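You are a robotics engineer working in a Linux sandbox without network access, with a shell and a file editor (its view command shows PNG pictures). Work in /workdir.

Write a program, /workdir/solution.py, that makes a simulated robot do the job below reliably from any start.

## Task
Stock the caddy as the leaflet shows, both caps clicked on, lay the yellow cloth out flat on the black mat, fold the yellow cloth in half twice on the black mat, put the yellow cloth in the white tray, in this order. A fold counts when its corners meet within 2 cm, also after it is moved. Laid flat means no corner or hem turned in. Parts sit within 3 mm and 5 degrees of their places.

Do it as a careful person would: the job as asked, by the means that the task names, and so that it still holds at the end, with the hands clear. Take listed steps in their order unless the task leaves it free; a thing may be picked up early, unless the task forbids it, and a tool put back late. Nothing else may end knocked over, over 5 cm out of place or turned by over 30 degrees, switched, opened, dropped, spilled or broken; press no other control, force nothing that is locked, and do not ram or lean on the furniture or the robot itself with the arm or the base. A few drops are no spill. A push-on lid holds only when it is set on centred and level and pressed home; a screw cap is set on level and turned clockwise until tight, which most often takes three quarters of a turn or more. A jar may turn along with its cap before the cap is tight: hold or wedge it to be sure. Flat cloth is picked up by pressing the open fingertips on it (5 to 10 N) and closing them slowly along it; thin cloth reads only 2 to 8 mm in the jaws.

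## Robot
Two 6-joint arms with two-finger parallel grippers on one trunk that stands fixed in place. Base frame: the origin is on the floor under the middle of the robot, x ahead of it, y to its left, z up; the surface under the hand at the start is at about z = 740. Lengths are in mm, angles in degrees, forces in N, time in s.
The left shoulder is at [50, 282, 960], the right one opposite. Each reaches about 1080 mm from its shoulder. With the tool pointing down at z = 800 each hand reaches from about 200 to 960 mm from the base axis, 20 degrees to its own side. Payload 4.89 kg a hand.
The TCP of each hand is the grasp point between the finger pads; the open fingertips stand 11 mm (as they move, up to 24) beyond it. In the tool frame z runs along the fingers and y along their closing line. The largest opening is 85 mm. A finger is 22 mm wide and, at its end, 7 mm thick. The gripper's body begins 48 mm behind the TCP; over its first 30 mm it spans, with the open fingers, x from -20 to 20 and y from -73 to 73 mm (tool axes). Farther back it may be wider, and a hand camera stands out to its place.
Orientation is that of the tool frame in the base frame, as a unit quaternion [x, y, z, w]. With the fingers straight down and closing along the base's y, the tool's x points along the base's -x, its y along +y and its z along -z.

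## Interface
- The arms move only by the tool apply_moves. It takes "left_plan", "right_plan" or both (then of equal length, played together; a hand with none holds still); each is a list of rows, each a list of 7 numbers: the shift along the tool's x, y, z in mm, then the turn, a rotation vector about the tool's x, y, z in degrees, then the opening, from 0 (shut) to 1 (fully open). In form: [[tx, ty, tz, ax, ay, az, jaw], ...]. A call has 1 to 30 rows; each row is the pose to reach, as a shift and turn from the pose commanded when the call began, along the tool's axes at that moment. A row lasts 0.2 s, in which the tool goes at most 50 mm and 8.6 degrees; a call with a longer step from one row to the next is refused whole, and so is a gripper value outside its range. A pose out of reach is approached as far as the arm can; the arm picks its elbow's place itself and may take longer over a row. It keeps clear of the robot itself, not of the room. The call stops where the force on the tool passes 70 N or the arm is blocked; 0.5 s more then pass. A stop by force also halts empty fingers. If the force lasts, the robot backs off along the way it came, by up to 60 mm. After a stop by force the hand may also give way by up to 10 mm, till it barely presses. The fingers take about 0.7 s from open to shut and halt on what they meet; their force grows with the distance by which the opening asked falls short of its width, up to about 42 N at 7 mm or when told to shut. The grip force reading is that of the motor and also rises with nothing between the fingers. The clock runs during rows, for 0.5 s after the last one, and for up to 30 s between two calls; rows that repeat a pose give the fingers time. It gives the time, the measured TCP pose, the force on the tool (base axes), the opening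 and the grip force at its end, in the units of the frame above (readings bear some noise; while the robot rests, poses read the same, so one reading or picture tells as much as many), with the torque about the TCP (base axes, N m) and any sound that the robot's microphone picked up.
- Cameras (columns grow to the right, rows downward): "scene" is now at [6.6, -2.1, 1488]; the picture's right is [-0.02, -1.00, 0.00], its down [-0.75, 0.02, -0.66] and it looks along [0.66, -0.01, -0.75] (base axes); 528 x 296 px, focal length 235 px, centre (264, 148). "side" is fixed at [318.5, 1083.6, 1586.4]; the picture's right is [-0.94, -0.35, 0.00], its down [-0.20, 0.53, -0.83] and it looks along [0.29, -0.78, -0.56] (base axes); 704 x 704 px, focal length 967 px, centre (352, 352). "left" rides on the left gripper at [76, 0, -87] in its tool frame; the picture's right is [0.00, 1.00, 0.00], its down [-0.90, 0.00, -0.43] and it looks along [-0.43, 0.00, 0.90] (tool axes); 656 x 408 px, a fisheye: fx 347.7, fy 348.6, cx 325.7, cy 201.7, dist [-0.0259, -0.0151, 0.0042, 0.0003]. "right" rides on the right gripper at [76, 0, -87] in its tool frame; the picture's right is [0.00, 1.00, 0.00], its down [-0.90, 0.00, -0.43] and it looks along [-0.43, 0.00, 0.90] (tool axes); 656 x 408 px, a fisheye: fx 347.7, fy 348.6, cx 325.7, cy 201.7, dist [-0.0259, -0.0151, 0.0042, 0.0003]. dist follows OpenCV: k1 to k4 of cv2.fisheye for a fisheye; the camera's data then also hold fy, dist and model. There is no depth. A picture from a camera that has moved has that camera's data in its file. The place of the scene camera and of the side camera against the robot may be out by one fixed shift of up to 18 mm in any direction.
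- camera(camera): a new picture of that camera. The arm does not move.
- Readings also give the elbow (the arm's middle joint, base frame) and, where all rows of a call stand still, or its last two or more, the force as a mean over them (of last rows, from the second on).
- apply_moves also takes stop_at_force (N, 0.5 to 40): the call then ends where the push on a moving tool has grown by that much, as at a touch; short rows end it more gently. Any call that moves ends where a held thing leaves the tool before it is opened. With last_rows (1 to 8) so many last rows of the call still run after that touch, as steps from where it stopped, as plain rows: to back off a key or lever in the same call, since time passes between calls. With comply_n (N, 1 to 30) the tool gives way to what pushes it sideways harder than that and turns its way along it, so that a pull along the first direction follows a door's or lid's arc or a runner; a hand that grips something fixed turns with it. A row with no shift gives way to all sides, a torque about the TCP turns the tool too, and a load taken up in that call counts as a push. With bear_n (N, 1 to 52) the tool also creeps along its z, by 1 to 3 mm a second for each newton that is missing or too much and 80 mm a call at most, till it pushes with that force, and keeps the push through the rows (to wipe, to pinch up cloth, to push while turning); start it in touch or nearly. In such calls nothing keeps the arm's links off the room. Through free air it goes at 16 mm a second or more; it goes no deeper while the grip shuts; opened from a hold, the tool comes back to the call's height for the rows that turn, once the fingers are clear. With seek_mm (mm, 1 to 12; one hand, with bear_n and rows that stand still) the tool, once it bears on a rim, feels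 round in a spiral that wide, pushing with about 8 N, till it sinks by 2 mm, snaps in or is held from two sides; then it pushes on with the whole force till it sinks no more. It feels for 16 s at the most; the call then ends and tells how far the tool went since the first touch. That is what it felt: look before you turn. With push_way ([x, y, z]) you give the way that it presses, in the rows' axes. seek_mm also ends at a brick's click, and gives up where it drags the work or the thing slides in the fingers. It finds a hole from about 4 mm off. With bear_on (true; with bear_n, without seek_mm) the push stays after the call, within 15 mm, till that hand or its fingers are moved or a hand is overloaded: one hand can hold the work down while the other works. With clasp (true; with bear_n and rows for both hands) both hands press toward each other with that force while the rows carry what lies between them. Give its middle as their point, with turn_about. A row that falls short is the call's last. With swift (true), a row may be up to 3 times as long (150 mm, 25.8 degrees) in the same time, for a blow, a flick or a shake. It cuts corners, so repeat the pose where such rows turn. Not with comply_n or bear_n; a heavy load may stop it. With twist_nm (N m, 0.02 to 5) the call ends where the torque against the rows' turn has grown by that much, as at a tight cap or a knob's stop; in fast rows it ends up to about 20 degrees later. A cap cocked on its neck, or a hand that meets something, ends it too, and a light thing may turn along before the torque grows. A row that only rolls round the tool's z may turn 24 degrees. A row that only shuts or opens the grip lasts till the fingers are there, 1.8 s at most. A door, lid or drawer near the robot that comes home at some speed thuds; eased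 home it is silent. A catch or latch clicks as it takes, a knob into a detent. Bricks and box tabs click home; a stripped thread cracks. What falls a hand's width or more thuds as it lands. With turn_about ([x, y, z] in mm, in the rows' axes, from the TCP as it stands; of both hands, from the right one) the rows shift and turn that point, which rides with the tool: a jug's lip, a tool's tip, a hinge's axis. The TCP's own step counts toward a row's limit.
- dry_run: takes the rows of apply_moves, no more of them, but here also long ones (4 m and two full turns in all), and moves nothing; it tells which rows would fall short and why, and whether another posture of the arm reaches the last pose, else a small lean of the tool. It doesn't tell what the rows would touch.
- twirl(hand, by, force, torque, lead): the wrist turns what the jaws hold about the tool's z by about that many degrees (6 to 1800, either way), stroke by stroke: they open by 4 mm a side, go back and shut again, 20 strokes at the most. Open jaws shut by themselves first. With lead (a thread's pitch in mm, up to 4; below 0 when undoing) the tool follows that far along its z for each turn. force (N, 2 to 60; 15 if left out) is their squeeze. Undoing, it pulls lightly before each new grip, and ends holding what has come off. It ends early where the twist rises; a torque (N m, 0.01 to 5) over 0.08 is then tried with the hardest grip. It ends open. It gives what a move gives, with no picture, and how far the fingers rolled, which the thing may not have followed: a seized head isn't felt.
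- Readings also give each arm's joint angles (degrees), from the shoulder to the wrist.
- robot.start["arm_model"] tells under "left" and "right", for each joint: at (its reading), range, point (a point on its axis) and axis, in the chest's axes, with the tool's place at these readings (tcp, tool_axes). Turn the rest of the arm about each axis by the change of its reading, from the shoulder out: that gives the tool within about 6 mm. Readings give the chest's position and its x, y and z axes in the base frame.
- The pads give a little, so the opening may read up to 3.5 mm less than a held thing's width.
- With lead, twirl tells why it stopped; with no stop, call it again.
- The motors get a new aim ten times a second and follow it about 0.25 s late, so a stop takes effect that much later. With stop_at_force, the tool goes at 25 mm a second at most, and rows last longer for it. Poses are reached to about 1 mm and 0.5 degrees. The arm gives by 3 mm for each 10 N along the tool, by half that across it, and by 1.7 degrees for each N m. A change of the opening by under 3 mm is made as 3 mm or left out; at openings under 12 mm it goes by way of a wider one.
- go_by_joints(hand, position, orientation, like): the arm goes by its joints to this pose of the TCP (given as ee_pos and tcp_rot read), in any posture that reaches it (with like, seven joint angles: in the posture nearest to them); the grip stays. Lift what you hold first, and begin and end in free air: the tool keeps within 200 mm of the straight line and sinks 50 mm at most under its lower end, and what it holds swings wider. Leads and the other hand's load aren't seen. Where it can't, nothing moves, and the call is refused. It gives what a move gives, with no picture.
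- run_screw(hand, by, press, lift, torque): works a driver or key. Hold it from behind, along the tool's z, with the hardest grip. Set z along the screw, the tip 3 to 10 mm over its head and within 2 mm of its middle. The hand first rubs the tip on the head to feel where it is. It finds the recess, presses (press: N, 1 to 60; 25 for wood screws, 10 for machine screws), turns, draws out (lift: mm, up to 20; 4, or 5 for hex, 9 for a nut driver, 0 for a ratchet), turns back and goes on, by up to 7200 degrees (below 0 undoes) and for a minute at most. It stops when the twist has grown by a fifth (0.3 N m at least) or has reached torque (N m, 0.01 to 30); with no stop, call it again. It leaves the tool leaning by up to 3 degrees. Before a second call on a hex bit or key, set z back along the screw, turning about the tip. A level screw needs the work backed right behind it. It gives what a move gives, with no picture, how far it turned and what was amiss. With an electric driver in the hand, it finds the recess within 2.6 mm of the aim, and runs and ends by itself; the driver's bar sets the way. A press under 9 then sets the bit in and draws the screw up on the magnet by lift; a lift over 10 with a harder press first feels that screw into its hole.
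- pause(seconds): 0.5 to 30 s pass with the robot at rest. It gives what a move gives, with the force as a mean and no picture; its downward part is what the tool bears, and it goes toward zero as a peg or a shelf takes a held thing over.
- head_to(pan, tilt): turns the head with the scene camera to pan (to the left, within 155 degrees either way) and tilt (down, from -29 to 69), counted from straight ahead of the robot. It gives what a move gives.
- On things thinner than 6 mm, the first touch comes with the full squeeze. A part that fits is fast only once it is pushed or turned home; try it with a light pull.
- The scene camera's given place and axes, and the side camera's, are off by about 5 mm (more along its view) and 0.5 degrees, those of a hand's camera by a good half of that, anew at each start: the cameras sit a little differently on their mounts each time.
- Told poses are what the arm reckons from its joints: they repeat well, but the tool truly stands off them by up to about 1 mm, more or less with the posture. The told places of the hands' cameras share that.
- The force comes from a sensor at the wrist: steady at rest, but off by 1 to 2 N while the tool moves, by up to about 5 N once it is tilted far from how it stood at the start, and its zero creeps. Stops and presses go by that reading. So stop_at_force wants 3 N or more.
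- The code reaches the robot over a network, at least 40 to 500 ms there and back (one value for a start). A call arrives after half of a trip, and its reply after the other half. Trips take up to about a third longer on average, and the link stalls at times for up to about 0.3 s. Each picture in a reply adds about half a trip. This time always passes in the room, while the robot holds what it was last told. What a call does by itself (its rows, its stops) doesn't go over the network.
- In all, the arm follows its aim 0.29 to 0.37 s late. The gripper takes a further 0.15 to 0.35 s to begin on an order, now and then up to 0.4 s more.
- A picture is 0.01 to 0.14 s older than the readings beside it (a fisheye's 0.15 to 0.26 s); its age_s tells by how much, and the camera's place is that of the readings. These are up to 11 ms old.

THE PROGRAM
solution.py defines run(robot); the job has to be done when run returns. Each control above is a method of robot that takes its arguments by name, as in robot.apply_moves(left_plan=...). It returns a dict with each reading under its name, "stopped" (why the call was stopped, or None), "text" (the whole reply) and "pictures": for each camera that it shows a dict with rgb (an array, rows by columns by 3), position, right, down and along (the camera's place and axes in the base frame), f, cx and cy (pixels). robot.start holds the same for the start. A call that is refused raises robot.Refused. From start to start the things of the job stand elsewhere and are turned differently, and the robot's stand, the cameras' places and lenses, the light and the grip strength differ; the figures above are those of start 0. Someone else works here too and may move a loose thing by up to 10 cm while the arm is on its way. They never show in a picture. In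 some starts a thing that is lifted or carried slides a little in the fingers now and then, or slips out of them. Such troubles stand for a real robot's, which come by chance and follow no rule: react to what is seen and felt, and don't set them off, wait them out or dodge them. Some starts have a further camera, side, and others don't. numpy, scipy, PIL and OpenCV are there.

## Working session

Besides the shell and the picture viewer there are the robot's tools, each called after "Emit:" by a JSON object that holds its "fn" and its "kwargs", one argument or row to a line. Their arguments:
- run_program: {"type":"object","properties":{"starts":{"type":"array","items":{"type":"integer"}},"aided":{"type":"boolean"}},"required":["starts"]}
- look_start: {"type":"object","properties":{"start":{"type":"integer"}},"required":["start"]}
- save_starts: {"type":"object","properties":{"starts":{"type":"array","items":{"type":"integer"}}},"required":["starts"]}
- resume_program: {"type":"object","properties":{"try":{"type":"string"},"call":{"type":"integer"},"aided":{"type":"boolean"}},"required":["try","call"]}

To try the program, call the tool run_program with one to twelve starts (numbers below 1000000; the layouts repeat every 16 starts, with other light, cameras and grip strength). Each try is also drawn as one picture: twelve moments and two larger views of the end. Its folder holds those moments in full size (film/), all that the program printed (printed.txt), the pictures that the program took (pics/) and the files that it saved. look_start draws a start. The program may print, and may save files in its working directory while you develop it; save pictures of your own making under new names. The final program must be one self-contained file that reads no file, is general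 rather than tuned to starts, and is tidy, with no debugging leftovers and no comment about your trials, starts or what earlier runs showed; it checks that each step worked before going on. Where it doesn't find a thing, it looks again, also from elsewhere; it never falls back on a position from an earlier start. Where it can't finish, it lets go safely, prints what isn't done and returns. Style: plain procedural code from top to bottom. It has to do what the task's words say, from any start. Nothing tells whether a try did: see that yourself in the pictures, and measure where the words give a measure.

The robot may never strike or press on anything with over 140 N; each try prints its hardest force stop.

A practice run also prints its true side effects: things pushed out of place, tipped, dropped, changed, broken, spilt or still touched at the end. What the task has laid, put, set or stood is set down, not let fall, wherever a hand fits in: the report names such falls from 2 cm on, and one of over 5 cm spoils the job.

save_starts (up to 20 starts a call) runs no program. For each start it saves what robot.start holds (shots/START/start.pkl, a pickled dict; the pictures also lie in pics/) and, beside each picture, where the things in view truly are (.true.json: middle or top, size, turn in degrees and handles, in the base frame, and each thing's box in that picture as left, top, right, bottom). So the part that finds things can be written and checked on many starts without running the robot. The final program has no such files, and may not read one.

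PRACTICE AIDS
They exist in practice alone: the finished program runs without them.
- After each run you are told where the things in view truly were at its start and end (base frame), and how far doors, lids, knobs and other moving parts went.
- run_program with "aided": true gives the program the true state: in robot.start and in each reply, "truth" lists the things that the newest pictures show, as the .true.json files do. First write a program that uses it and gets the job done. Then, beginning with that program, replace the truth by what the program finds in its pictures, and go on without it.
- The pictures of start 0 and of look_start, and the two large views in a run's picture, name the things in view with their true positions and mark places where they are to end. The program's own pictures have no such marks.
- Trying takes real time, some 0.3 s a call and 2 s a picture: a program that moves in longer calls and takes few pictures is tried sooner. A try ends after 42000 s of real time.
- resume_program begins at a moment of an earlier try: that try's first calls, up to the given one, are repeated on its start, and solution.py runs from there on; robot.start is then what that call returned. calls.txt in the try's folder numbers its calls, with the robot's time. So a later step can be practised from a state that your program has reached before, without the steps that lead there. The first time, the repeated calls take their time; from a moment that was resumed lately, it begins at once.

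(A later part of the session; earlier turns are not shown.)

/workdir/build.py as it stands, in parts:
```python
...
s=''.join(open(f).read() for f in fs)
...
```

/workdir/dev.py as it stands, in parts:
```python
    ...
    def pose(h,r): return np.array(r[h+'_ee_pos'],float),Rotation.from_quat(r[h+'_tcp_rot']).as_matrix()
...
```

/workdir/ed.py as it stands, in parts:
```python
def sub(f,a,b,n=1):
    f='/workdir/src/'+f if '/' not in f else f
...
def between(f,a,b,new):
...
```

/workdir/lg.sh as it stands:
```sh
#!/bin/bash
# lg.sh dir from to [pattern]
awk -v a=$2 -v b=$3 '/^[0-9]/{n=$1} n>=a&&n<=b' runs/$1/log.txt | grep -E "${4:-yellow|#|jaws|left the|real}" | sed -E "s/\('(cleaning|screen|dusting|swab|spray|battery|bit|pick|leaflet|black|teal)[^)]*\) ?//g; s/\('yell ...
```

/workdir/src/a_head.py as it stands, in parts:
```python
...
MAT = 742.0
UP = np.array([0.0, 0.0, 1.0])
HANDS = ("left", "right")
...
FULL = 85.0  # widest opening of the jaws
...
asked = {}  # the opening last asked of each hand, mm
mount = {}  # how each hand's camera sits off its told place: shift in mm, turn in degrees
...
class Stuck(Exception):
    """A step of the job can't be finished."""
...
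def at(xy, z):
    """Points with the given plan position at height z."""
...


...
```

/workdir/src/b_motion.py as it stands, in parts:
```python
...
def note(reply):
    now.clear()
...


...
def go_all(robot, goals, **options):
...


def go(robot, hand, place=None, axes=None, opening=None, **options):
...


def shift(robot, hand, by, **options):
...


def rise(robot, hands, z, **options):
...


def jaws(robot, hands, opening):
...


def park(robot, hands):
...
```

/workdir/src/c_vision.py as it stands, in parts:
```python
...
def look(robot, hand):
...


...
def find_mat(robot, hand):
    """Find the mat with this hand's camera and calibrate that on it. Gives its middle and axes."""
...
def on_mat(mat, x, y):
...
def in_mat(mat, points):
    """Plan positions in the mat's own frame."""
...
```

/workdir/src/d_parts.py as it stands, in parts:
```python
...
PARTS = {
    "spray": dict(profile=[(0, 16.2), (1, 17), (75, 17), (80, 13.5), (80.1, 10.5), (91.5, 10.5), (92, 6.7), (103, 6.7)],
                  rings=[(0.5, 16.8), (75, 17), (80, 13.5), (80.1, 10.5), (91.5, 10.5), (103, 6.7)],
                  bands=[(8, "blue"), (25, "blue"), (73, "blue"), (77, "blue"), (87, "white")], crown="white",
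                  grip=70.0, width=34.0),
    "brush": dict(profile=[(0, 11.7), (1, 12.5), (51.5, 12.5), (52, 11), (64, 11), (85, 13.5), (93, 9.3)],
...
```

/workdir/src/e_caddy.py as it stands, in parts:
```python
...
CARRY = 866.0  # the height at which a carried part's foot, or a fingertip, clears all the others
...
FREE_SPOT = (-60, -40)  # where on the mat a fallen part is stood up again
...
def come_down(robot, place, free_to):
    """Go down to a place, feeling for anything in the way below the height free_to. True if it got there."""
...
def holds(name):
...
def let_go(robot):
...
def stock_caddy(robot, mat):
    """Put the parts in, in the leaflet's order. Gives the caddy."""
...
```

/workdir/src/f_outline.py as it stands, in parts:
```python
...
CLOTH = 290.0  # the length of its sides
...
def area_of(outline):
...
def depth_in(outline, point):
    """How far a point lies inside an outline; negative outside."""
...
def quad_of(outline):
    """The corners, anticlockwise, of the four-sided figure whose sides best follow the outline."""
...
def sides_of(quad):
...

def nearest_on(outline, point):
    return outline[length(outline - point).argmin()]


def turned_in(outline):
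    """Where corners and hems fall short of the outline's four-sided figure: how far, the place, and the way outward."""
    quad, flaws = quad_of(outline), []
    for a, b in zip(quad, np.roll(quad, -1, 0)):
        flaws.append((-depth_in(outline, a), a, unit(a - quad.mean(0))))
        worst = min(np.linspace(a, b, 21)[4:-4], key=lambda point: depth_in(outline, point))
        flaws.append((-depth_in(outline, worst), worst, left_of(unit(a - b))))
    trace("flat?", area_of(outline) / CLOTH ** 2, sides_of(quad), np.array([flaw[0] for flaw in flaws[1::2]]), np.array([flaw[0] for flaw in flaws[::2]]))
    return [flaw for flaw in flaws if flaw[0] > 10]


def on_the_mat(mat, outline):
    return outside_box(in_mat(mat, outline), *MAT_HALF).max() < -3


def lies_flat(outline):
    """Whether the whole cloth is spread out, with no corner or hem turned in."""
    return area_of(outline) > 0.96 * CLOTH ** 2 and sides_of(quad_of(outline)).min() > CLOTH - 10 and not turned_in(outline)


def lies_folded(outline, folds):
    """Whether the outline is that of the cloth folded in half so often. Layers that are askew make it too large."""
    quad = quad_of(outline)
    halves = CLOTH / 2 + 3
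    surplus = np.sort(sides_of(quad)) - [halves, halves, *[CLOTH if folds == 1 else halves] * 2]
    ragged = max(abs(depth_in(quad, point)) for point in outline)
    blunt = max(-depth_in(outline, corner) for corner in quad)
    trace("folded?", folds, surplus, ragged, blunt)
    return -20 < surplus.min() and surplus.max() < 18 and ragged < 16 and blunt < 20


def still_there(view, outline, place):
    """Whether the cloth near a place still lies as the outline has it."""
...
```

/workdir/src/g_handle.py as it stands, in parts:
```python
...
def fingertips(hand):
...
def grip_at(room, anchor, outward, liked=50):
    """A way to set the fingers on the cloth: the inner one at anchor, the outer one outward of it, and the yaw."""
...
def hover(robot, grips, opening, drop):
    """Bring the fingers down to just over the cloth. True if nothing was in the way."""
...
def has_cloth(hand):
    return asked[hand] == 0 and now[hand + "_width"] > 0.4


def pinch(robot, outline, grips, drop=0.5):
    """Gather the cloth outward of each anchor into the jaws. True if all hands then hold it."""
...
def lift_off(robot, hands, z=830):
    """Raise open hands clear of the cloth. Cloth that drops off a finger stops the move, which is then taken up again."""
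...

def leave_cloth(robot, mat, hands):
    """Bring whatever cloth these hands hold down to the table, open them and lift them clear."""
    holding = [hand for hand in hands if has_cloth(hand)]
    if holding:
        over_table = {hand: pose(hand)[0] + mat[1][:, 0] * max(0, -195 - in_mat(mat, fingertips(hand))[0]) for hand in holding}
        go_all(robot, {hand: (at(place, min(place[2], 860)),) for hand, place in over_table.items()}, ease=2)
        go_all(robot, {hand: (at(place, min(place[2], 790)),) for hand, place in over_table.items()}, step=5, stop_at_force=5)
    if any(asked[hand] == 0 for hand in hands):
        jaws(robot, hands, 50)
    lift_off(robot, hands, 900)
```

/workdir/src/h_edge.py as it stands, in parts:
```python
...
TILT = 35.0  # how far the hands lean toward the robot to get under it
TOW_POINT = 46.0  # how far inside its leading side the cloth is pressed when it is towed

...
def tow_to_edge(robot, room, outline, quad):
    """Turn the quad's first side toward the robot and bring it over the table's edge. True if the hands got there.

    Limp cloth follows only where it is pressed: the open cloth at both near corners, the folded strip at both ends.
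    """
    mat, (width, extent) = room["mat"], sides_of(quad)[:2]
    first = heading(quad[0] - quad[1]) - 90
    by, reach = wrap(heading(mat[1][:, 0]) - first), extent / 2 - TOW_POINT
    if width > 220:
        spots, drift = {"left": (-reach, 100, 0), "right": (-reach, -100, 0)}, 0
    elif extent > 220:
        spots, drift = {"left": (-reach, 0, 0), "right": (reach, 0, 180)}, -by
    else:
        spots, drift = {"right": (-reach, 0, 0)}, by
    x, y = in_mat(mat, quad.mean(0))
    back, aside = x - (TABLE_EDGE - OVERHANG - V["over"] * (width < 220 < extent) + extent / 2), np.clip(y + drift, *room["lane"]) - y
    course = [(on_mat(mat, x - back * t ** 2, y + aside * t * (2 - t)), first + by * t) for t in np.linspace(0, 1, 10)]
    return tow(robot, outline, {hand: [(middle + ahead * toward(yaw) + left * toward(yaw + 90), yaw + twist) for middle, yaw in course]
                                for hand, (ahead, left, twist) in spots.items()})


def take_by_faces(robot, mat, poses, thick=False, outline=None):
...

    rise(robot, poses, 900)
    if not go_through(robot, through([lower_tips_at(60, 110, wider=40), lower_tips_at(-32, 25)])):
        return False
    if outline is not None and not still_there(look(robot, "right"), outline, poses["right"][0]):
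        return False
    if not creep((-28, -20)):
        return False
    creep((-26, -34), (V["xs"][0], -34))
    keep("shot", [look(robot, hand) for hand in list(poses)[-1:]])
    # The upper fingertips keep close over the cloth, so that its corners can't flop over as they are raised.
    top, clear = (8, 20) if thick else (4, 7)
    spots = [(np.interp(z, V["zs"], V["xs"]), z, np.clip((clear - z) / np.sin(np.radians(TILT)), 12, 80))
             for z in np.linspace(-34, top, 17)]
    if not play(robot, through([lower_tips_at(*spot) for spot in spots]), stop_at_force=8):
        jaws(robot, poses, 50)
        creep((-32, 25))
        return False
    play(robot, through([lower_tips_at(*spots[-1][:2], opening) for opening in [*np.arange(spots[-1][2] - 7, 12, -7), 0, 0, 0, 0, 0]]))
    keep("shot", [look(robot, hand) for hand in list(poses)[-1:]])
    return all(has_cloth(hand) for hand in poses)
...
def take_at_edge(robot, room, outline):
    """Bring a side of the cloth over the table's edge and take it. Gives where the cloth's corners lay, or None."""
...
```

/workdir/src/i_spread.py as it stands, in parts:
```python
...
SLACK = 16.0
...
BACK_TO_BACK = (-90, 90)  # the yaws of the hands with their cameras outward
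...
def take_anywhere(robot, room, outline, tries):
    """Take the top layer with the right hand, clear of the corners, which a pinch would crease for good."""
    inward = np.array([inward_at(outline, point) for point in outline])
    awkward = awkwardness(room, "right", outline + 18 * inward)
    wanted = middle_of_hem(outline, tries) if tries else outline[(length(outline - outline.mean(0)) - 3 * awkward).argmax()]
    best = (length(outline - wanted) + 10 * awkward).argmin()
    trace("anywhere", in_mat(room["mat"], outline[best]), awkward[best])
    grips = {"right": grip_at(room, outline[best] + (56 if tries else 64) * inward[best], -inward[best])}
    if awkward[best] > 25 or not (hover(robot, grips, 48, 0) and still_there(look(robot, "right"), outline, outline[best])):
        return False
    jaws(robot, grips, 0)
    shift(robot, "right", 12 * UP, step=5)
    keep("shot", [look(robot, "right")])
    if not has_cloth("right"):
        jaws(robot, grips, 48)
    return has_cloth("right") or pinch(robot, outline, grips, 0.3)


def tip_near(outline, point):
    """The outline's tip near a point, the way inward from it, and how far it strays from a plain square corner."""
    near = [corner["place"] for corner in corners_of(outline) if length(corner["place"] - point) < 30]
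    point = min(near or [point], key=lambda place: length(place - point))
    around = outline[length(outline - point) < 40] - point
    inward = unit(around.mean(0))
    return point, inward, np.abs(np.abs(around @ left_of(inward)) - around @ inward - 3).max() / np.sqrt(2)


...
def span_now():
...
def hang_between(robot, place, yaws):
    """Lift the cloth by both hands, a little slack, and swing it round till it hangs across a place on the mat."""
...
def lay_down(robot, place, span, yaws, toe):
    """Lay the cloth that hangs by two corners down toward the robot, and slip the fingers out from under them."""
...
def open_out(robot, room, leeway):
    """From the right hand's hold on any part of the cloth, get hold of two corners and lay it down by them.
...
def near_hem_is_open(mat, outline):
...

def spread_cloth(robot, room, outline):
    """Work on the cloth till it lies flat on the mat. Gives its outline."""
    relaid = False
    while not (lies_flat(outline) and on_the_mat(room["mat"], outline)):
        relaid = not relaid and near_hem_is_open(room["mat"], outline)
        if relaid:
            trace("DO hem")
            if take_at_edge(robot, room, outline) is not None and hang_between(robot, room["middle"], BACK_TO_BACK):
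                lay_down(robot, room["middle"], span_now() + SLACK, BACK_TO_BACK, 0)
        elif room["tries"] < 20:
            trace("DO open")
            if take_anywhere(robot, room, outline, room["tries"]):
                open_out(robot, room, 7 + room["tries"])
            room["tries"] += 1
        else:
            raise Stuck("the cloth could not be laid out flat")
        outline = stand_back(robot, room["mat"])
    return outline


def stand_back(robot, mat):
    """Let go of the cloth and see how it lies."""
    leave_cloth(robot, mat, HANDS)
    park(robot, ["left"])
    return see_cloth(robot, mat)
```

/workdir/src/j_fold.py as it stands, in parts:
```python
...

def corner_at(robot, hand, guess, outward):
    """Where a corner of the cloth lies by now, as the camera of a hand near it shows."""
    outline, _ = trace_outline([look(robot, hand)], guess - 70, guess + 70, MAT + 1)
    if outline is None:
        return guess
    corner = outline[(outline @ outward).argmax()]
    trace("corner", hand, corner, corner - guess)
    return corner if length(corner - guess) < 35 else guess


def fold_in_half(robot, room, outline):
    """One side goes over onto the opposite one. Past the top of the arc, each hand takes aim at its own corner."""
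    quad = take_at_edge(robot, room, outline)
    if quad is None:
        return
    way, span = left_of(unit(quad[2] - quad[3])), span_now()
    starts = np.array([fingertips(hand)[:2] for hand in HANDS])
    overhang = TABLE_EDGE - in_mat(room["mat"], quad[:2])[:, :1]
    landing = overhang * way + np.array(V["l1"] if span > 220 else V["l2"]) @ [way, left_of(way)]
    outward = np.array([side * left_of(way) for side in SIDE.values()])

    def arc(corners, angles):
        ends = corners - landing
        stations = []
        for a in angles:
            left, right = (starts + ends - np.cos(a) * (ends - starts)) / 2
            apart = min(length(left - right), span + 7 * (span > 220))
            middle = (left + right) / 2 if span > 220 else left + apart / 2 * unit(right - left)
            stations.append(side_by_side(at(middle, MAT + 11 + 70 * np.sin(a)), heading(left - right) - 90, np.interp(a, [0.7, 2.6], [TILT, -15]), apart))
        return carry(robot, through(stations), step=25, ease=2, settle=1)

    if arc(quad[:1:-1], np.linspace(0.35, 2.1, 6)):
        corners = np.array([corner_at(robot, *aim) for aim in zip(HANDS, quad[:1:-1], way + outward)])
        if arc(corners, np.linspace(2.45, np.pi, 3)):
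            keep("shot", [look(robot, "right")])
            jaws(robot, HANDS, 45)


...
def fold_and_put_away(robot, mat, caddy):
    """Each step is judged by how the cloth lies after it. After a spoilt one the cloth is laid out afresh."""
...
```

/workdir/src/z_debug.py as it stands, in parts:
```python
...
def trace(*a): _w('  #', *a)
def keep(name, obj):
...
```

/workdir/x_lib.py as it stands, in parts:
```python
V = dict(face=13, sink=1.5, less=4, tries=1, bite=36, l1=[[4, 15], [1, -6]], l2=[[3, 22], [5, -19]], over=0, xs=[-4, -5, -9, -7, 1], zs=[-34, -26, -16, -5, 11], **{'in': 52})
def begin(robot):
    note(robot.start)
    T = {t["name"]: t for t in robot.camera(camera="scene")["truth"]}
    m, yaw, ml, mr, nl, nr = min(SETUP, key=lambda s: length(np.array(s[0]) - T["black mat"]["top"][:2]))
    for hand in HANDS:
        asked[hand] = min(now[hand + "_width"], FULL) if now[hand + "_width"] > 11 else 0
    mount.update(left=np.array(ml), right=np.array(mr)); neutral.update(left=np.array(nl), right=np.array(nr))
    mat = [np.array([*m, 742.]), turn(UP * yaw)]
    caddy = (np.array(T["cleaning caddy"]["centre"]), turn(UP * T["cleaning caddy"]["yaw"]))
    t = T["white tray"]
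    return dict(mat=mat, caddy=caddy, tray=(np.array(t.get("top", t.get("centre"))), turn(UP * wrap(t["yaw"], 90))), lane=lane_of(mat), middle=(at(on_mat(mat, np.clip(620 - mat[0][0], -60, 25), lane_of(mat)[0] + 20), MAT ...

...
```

```bash
cd /workdir && cat ex.py | head -20; ls runs/115_start253/film | head -20; python3 - <<'E'
import glob,re
n=0;s=0
for f in sorted(glob.glob('/workdir/runs/*/log.txt')):
    L=open(f).read().splitlines()
    if not any('pick_part' in l for l in L): continue
    n+=1
    for l in L:
        if '# DO' in l or 'see_cloth' in l: break
        if 'left the tool' in l: print(f[14:-8],l[:90]); s+=1
print(n,s)
E
grep -h "take_anywhere/jaws" runs/*/log.txt | grep -v "w4[0-9]" | awk '{print $(NF-1),$NF}' | sed 's/w//' | sort -n | awk '{printf "%s/%s ", $1,$2}' | cut -c1-1500
```

```text
from dev import *
import os
d=sys.argv[1]; ims=[];lab=[]
for a in sys.argv[3:]:
    dd,n=(a.split(':') if ':' in a else (d,a))
    if '_' not in dd: dd=d.split('_')[0]+'_start'+dd
    if n[0]=='o':
        im=cv2.imread('runs/%s/o%03d.png'%(dd,int(n[1:])))[45:-45,45:-45,::-1]; im=np.uint8(np.clip(im*(215/np.percentile(im[...,0],90)),0,255)); im=cv2.resize(im,(300,300),interpolation=cv2.INTER_AREA)
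    else:
        v=view(dd,int(n)); im=v['rgb'][60:360,175:475].astype(float); im=np.uint8(np.clip((im/255)**.7*270,0,255))
    ims.append(im); lab.append(a)
mont(ims,'v/a.png',int(sys.argv[2]),1.0,lab)
00_0s.png
01_18s.png
02_39s.png
03_62s.png
04_85s.png
05_106s.png
06_130s.png
07_156s.png
08_189s.png
09_224s.png
10_265s.png
11_304s.png
058_start196 27 rise/go_through 4 t58 1s l [432.7, 411.7, 934.1] F[0, 0, 0] w0.0 g15 row 4 (left hand):
077_start223 27 rise/go_through 4 t58 1s l [352.1, 341.9, 936.2] F[0, 0, -1] w0.0 g28 row 4 (left hand)
115_start243 73 put_in/go_through 6 t160 2s l [594.9, 302.0, 926.2] F[0, 0, 0] w0.0 g32 row 4 (left han
115_start249 28 rise/go_through 4 t63 1s l [373.0, 343.9, 935.2] F[0, 0, -1] w22.8 g0 row 4 (left hand)
94 4
0.0/g14 0.0/g15 0.0/g17 0.0/g17 0.0/g20 0.0/g20 0.0/g26 0.0/g27 0.0/g29 0.0/g32 0.0/g32 0.0/g32 0.0/g32 0.0/g32 0.0/g33 0.0/g33 0.0/g33 1.5/g41 1.6/g39 1.7/g20 1.7/g21 1.7/g23 1.7/g24 1.7/g39 1.8/g40 2.0/g0 2.0/g35 2.0/g36 2.0/g36 2.0/g36 2.0/g40 2.0/g40 2.0/g40 2.0/g6 2.1/g24 2.1/g34 2.2/g15 2.4/g35 2.4/g40 2.5/g25 2.7/g41 2.8/g12 2.8/g25 2.8/g36 2.8/g43 2.8/g43 2.8/g9 2.9/g10 2.9/g3 2.9/g6 3.2/g4 3.3/g8 3.6/g23 3.6/g8 3.9/g34 4.0/g36 4.5/g27 5.2/g9 7.6/g20 8.9/g14 10.1/g23 
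```

```bash
cd /workdir && ./lg.sh 115_start247 165 195 'CAM|anywhere' | cut -c1-120; python3 ex.py 115_start253 5 o153 156 159 247:o425 247:o458 247:o667 247:o701 246:o317 255:o327 252:o238; sed -i 's/mont(ims,.v.a.png.,int(sys.argv\[2\]),1.0,lab)/mont(ims,"v\/a.png",int(sys.argv[2]),0.85,lab)/' ex.py; cp runs/115_start253/film.png v/b.png; python3 -c "
import cv2; print(cv2.imread('/workdir/v/b.png').shape)"
```

```text
167 CAM right pinch/<genexpr> [[874,-343,741],[982,-316,742],[865,-391,775],[777,-367,741]],0.24,794.0)
172 CAM right take_anywhere/pinch [[879,-341,741],[983,-315,742],[865,-387,776],[804,-343,741]],0.21,792.0)
179 CAM left take_from_train/take_trailing [[666,-115,759],[674,-34,743],[856,-243,793],[806,-183,746]],0.35,814.0)
185 CAM left take_from_train/take_trailing [[673,-95,759],[682,-13,746],[848,-241,786],[800,-176,745]],0.35,811.0)
188 CAM left take_trailing/tow [[673,-95,759],[682,-13,748],[848,-241,786],[800,-176,745]],0.35,811.0)
(1000, 1280, 3)
```

View /workdir/v/a.png

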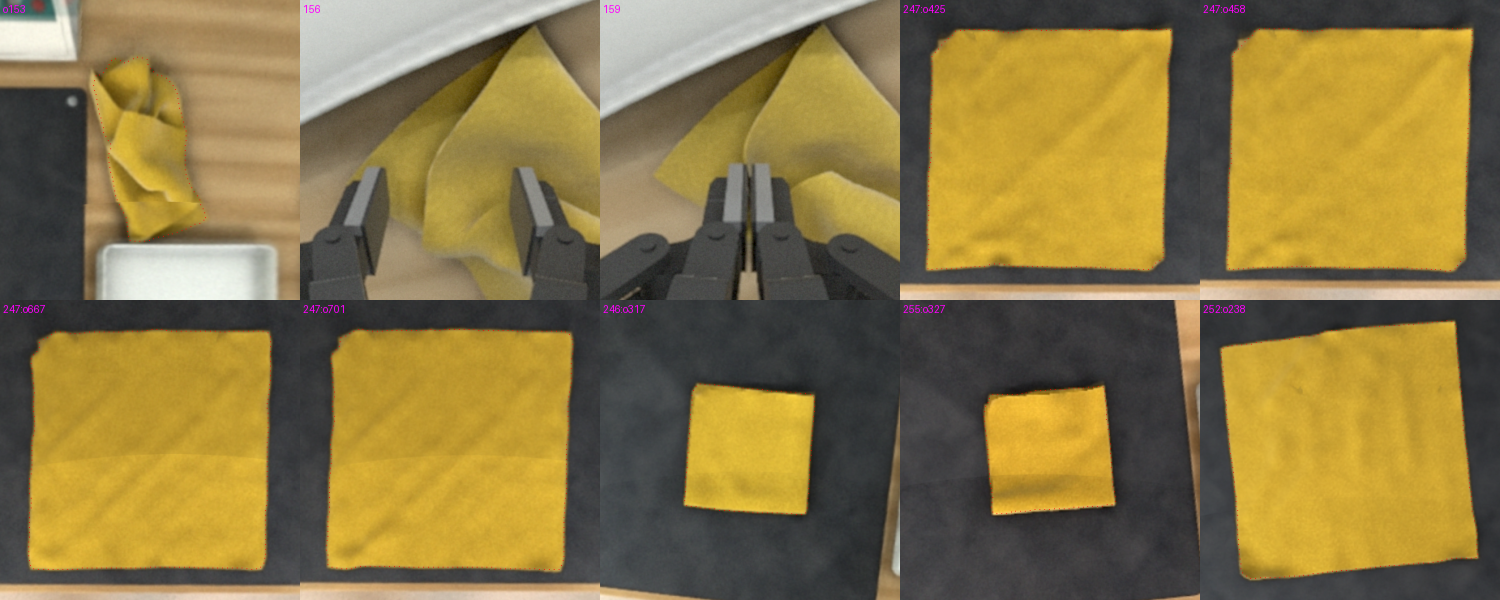

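```bash
cd /workdir && cat runs/*/log.txt | grep -oE " w[01]\.[0-9] " | sort | uniq -c | awk '{printf "%s:%s ", $2,$1}'; echo; grep -hE " w0\.[2-9] " runs/0[789]*/log.txt runs/1*/log.txt | awk '{print $2}' | sort | uniq -c; grep -lE " w0\.[3-9] " runs/0[789]*/log.txt runs/1*/log.txt; sed -n 163,166p runs/115_start253/calls.txt | cut -c1-200; grep -n "thud" runs/115_start253/log.txt | cut -c1-100; ./lg.sh 115_start247 150 166 '.'
```

```text
w0.0:608 w0.3:25 w0.4:17 w0.5:26 w0.6:10 w0.7:54 w0.8:51 w0.9:9 w1.1:5 w1.2:28 w1.3:25 w1.4:135 w1.5:291 w1.6:619 w1.7:444 w1.8:143 w1.9:554 
      8 carry/go_through
      4 pinch/go_through
      6 pinch/work_fingers
      2 rise/go_through
runs/077_start211/log.txt
runs/077_start214/log.txt
runs/077_start218/log.txt
runs/108_start227/log.txt
runs/115_start253/log.txt
163 288.9 s apply_moves
164 290.5 s apply_moves
165 292.6 s apply_moves
166 292.6 s camera
150 CAM right fold_and_put_away/find_tray 
  # tray [ 627.12 -403.28] 0 0.89
151 see_cloth/go_through 10 t290 2s r [594,-86,1077] F[0,0,0] w85.3 g0  
152 CAM right fold_and_put_away/see_cloth
153 see_cloth/go_through 6 t293 1s r [761,-108,1082] F[0,0,0] w85.3 g0  
154 CAM right fold_and_put_away/see_cloth
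155 see_cloth/go_through 9 t296 2s r [836,-367,1102] F[0,0,0] w85.3 g0  
156 CAM right fold_and_put_away/see_cloth
  # outline 3 True 0.21 [  77.74 -353.51] [ 285.62 -227.35]
  # TRUE [[873,-345,741],[982,-318,742],[879,-392,774],[778,-367,741]] 0.23 801.00 CENTRE 876.99 -328.46 gaps [58,98,109,112,131,210]
  # DO open
  # anywhere [  79.03 -316.97] 0.00
157 hover/go_through 18 t301 4s r [808,-333,813] F[0,0,0] w48.2 g0  
158 hover/go_through 8 t303 7s r [808,-333,776] F[0,0,1] w48.2 g0  
159 CAM right spread_cloth/take_anywhere [[874,-344,741],[982,-317,742],[875,-388,778],[777,-367,741]],0.23,796.0)
  # still there 0.93 135
160 take_anywhere/jaws 1 t305 8s r [808,-333,776] F[0,0,1] w0.0 g33  
161 shift/go_through 3 t307 5s r [808,-333,788] F[0,0,0] w0.0 g32  
162 CAM right spread_cloth/take_anywhere [[874,-344,741],[982,-317,742],[867,-392,767],[777,-367,741]],0.24,797.0)
163 take_anywhere/jaws 1 t309 5s r [808,-333,788] F[0,0,0] w47.9 g0  
164 rise/go_through 1 t310 4s r [808,-333,829] F[0,0,0] w47.9 g0  
165 hover/go_through 2 t311 2s r [811,-332,814] F[0,0,0] w42.1 g0  
166 hover/go_through 8 t314 6s r [811,-331,776] F[0,0,0] w42.1 g0  
```

```bash
cd /workdir && python3 - <<'E'
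from ed import *
sub('g_handle.py','now[hand + "_width"] > 0.4','now[hand + "_width"] > 0.1')
between('g_handle.py','def leave_cloth',None,'''def leave_cloth(robot, mat, hands):
    """Bring whatever cloth these hands may hold down to the table, open them and lift them clear."""
    shut = [hand for hand in hands if asked[hand] == 0]
    if shut:
        over_table = {hand: pose(hand)[0] + mat[1][:, 0] * max(0, -195 - in_mat(mat, fingertips(hand))[0]) for hand in shut}
        go_all(robot, {hand: (at(place, min(place[2], 860)),) for hand, place in over_table.items()}, ease=2)
        go_all(robot, {hand: (at(place, min(place[2], 790)),) for hand, place in over_table.items()}, step=5, stop_at_force=5)
        jaws(robot, shut, 50)
    lift_off(robot, hands, 900)
''')
between('i_spread.py','    grips = {"right": grip_at(room, outline[best]','def tip_near','''    if awkward[best] > 25:
        return False
    # A fold that stands up can be taken without pressing on what lies under it. Folds stand higher toward the middle.
    places = [{"right": grip_at(room, outline[best] + depth * inward[best], -inward[best])} for depth in (64, 82, 100, 56)]
    for grips in places[:3]:
        if not (hover(robot, grips, 48, 0) and still_there(look(robot, "right"), outline, outline[best])):
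            return False
        jaws(robot, grips, 0)
        shift(robot, "right", 12 * UP, step=5)
        keep("shot", [look(robot, "right")])
        if has_cloth("right"):
            return True
        jaws(robot, grips, 48)
    return pinch(robot, outline, places[3], 0.3)


''')
sub('h_edge.py',' - V["over"] * (width < 220 < extent)','')
sub('h_edge.py','(V["xs"][0], -34)','(-4, -34)')
sub('h_edge.py','np.interp(z, V["zs"], V["xs"])','np.interp(z, *SCOOP)')
sub('h_edge.py','TOW_POINT =','SCOOP = (-34, -26, -16, -5, 11), (-4, -5, -9, -7, 1)  # the lower fingertip\'s way up past the edge: its z and its x\nTOW_POINT =')
sub('j_fold.py','np.array(V["l1"] if span > 220 else V["l2"])','np.array(FIRST_LANDING if span > 220 else SECOND_LANDING)')
sub('j_fold.py','''def corner_at(''','''# Where a corner comes to lie from the left and the right fingertips that let it go: ahead (besides the overhang) and left.
FIRST_LANDING = (9, 11), (1, -9)
SECOND_LANDING = (4, 17), (5, -19)


def corner_at(''')
sub('j_fold.py','-60, 25)','-60, 45)')
between('f_outline.py','def nearest_on','def on_the_mat','''def turned_in(outline):
    """How far the worst corner or hem falls short of the outline's four-sided figure."""
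    quad = quad_of(outline)
    hems = np.linspace(quad, np.roll(quad, -1, 0), 21)[4:-4].reshape(-1, 2)
    trace("flat?", area_of(outline) / CLOTH ** 2, sides_of(quad), max(-depth_in(outline, p) for p in hems), np.array([-depth_in(outline, p) for p in quad]))
    return max(-depth_in(outline, point) for point in [*quad, *hems])


''')
between('f_outline.py','def lies_flat','def lies_folded','''def lies_flat(outline, leeway=12):
    """Whether the whole cloth is spread out, with no corner or hem turned in. A tip that curls up looks a little short."""
    return turned_in(outline) < leeway and area_of(outline) > 0.96 * CLOTH ** 2 and sides_of(quad_of(outline)).min() > CLOTH - leeway


''')
between('i_spread.py','def spread_cloth','def stand_back','''def spread_cloth(robot, room, outline):
    """Work on the cloth till it lies flat on the mat. Gives its outline."""
    relaid = False
    while not (lies_flat(outline, min(9 + 3 * room["tries"] + 2 * relaid, 20)) and on_the_mat(room["mat"], outline)):
        relaid = not relaid and near_hem_is_open(room["mat"], outline)
        if relaid:
            trace("DO hem")
            if take_at_edge(robot, room, outline) is not None and hang_between(robot, room["middle"], BACK_TO_BACK):
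                lay_down(robot, room["middle"], span_now() + SLACK, BACK_TO_BACK, 0)
        elif room["tries"] < 12:
            trace("DO open")
            if take_anywhere(robot, room, outline, room["tries"]):
                open_out(robot, room, 7 + room["tries"])
            room["tries"] += 1
        else:
            raise Stuck("the cloth could not be laid out flat")
        outline = stand_back(robot, room["mat"])
    return outline


''')
open('/workdir/src/x_main.py','w').write('''

# ---------------------------------------------------------------- the job

def empty_hands(robot, mat):
    """Set down whatever the hands hold and take them clear."""
    if any(holds(name) for name in PARTS):
        spot = on_mat(mat, *FREE_SPOT)
        rise(robot, ["left"], 940)
        go(robot, "left", at(spot, 940))
        come_down(robot, at(spot, MAT + 25), CARRY)
        let_go(robot)
    leave_cloth(robot, mat, [hand for hand in HANDS if has_cloth(hand)])
    park(robot, HANDS)


def run(robot):
    note(robot.start)
    for hand in HANDS:
        asked[hand], mount[hand] = FULL, np.zeros(6)
    mat, undone = None, ["stocking the caddy", "laying out the cloth, folding it and putting it in the tray"]
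    try:
        park(robot, ["right"])
        mat = find_mat(robot, "left")
        caddy = stock_caddy(robot, mat)
        undone.pop(0)
        park(robot, ["left"])
        find_mat(robot, "right")
        fold_and_put_away(robot, mat, caddy)
        print("Done.")
    except (Stuck, robot.Refused) as trouble:
        print("Stopped: %s. Not done: %s." % (trouble, "; ".join(undone)))
    try:
        empty_hands(robot, mat)
    except robot.Refused as trouble:
        print("The hands could not be taken clear:", trouble)
''')
E
grep -n 'V\[' src/*.py; grep -n "nearest_on\|turned_in" src/*.py; sed -i 's/-60, 25)/-60, 45)/' x_lib.py; python3 build.py; grep -h "# flat?" runs/115*/log.txt runs/11[234]*/log.txt | cut -c10-; grep -h "# folded?" runs/115*/log.txt | cut -c12- | sort | tr '\n' ';'
```

```text
src/f_outline.py:98:def turned_in(outline):
src/f_outline.py:112:    return turned_in(outline) < leeway and area_of(outline) > 0.96 * CLOTH ** 2 and sides_of(quad_of(outline)).min() > CLOTH - leeway
1812 lines
 1.02 [289.94 294.14 296.03 294.62] [2.14 1.99 0.7  0.66] [1.55 1.37 2.97 2.01]
 1.02 [295.02 296.94 291.59 287.76] [0.75 0.74 1.14 4.69] [1.27 4.3  2.08 0.35]
 1.03 [290.62 294.76 296.05 295.18] [1.95 0.81 0.81 0.69] [3.48 1.3  2.11 3.01]
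 1.02 [289.37 294.42 293.38 293.55] [1.05 1.4  1.46 0.37] [ 1.5  -2.04  2.27  2.96]
 1.03 [294.16 297.43 293.76 289.61] [0.65 0.52 0.26 1.86] [0.47 1.64 3.41 2.11]
 1.01 [289.3  295.57 292.67 289.77] [3.23 0.98 2.28 1.03] [ 0.45  9.69  1.49 19.8 ]
 1.02 [295.87 293.23 293.61 291.51] [1.16 3.   1.15 1.66] [ 8.6   1.23 20.99  0.65]
 1.01 [292.79 290.14 290.8  291.31] [1.98 1.44 2.39 1.47] [ 3.84  4.9  11.85  4.02]
 1.01 [294.04 291.87 291.22 290.71] [2.19 0.93 2.3  0.87] [ 2.54  5.13 11.58  2.45]
 1.03 [289.97 294.2  296.08 295.18] [3.28 0.87 1.43 0.86] [2.47 0.51 3.89 2.88]
 1.01 [290.36 295.37 289.8  289.67] [0.32 0.96 0.97 1.37] [7.3  0.5  4.12 3.47]
 1.02 [293.19 294.94 289.72 292.15] [0.97 1.23 1.2  1.43] [1.03 2.18 1.26 7.18]
 1.02 [291.54 295.37 292.96 291.22] [0.76 1.5  0.73 1.43] [1.28 2.77 4.28 7.01]
 1.01 [285.51 294.04 297.32 293.25] [5.72 1.25 0.65 1.36] [0.31 9.91 6.74 4.13]
 1.01 [284.24 293.05 297.13 292.17] [2.23 0.85 0.9  1.35] [1.11 0.24 5.82 3.8 ]
 1.02 [290.23 293.25 294.88 293.79] [1.76 1.12 0.77 0.97] [3.39 2.17 3.43 3.39]
 1 [-1.21  0.92  7.42  9.36] 5.84 5.90; 1 [-1.47 -0.49  7.94 10.71] 4.99 5.29; 1 [-2.86 -1.64  4.14  7.34] 4.22 4.19; 1 [-3.38 -2.58  9.31 10.06] 4.61 6.50; 1 [-4.28  0.51  4.88 11.74] 5.04 6.85; 1 [-4.38  1.26  6.55 10.84] 5.05 6.52; 1 [-6.56  1.38  5.91  9.38] 5.59 4.78; 1 [-8.45 -0.73  6.65  7.86] 3.95 4.48; 1 [0.01 0.81 5.19 8.68] 6.49 6.90; 2 [-0.15  0.51  3.71  8.36] 5.55 8.04; 2 [-0.48 -0.19  0.29  3.08] 2.27 3.27; 2 [-0.54  0.18  3.46  5.11] 4.36 6.99; 2 [-1.46 -0.86  1.77  3.77] 3.28 5.04; 2 [-2.52 -0.8   2.44  3.03] 6.42 8.73; 2 [-2.73 -2.02 -0.82 -0.38] 4.27 6.81; 2 [-2.77 -1.44  0.56  1.15] 3.52 5.63; 2 [-3.46 -1.77 -1.11  2.1 ] 4.57 7.27; 2 [-3.71 -2.22 -1.41 -1.04] 4.21 4.47; 2 [-3.81 -1.07 -0.51  3.1 ] 5.38 8.04; 2 [-5.04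 -0.73  2.22  9.13] 2.80 4.15; 2 [-5.73 -2.46  0.34  0.83] 5.64 5.36; 2 [-5.9  -4.68 -0.65  0.1 ] 8.05 10.55; 2 [0.12 0.42 0.98 3.4 ] 2.94 4.45; 2 [0.25 0.94 2.15 2.83] 4.39 6.45; 2 [0.38 1.61 2.08 3.25] 3.16 5.00; 2 [0.97 1.45 3.77 4.3 ] 4.23 6.42; 2 [1.18 3.59 3.6  5.19] 3.88 5.66;
```

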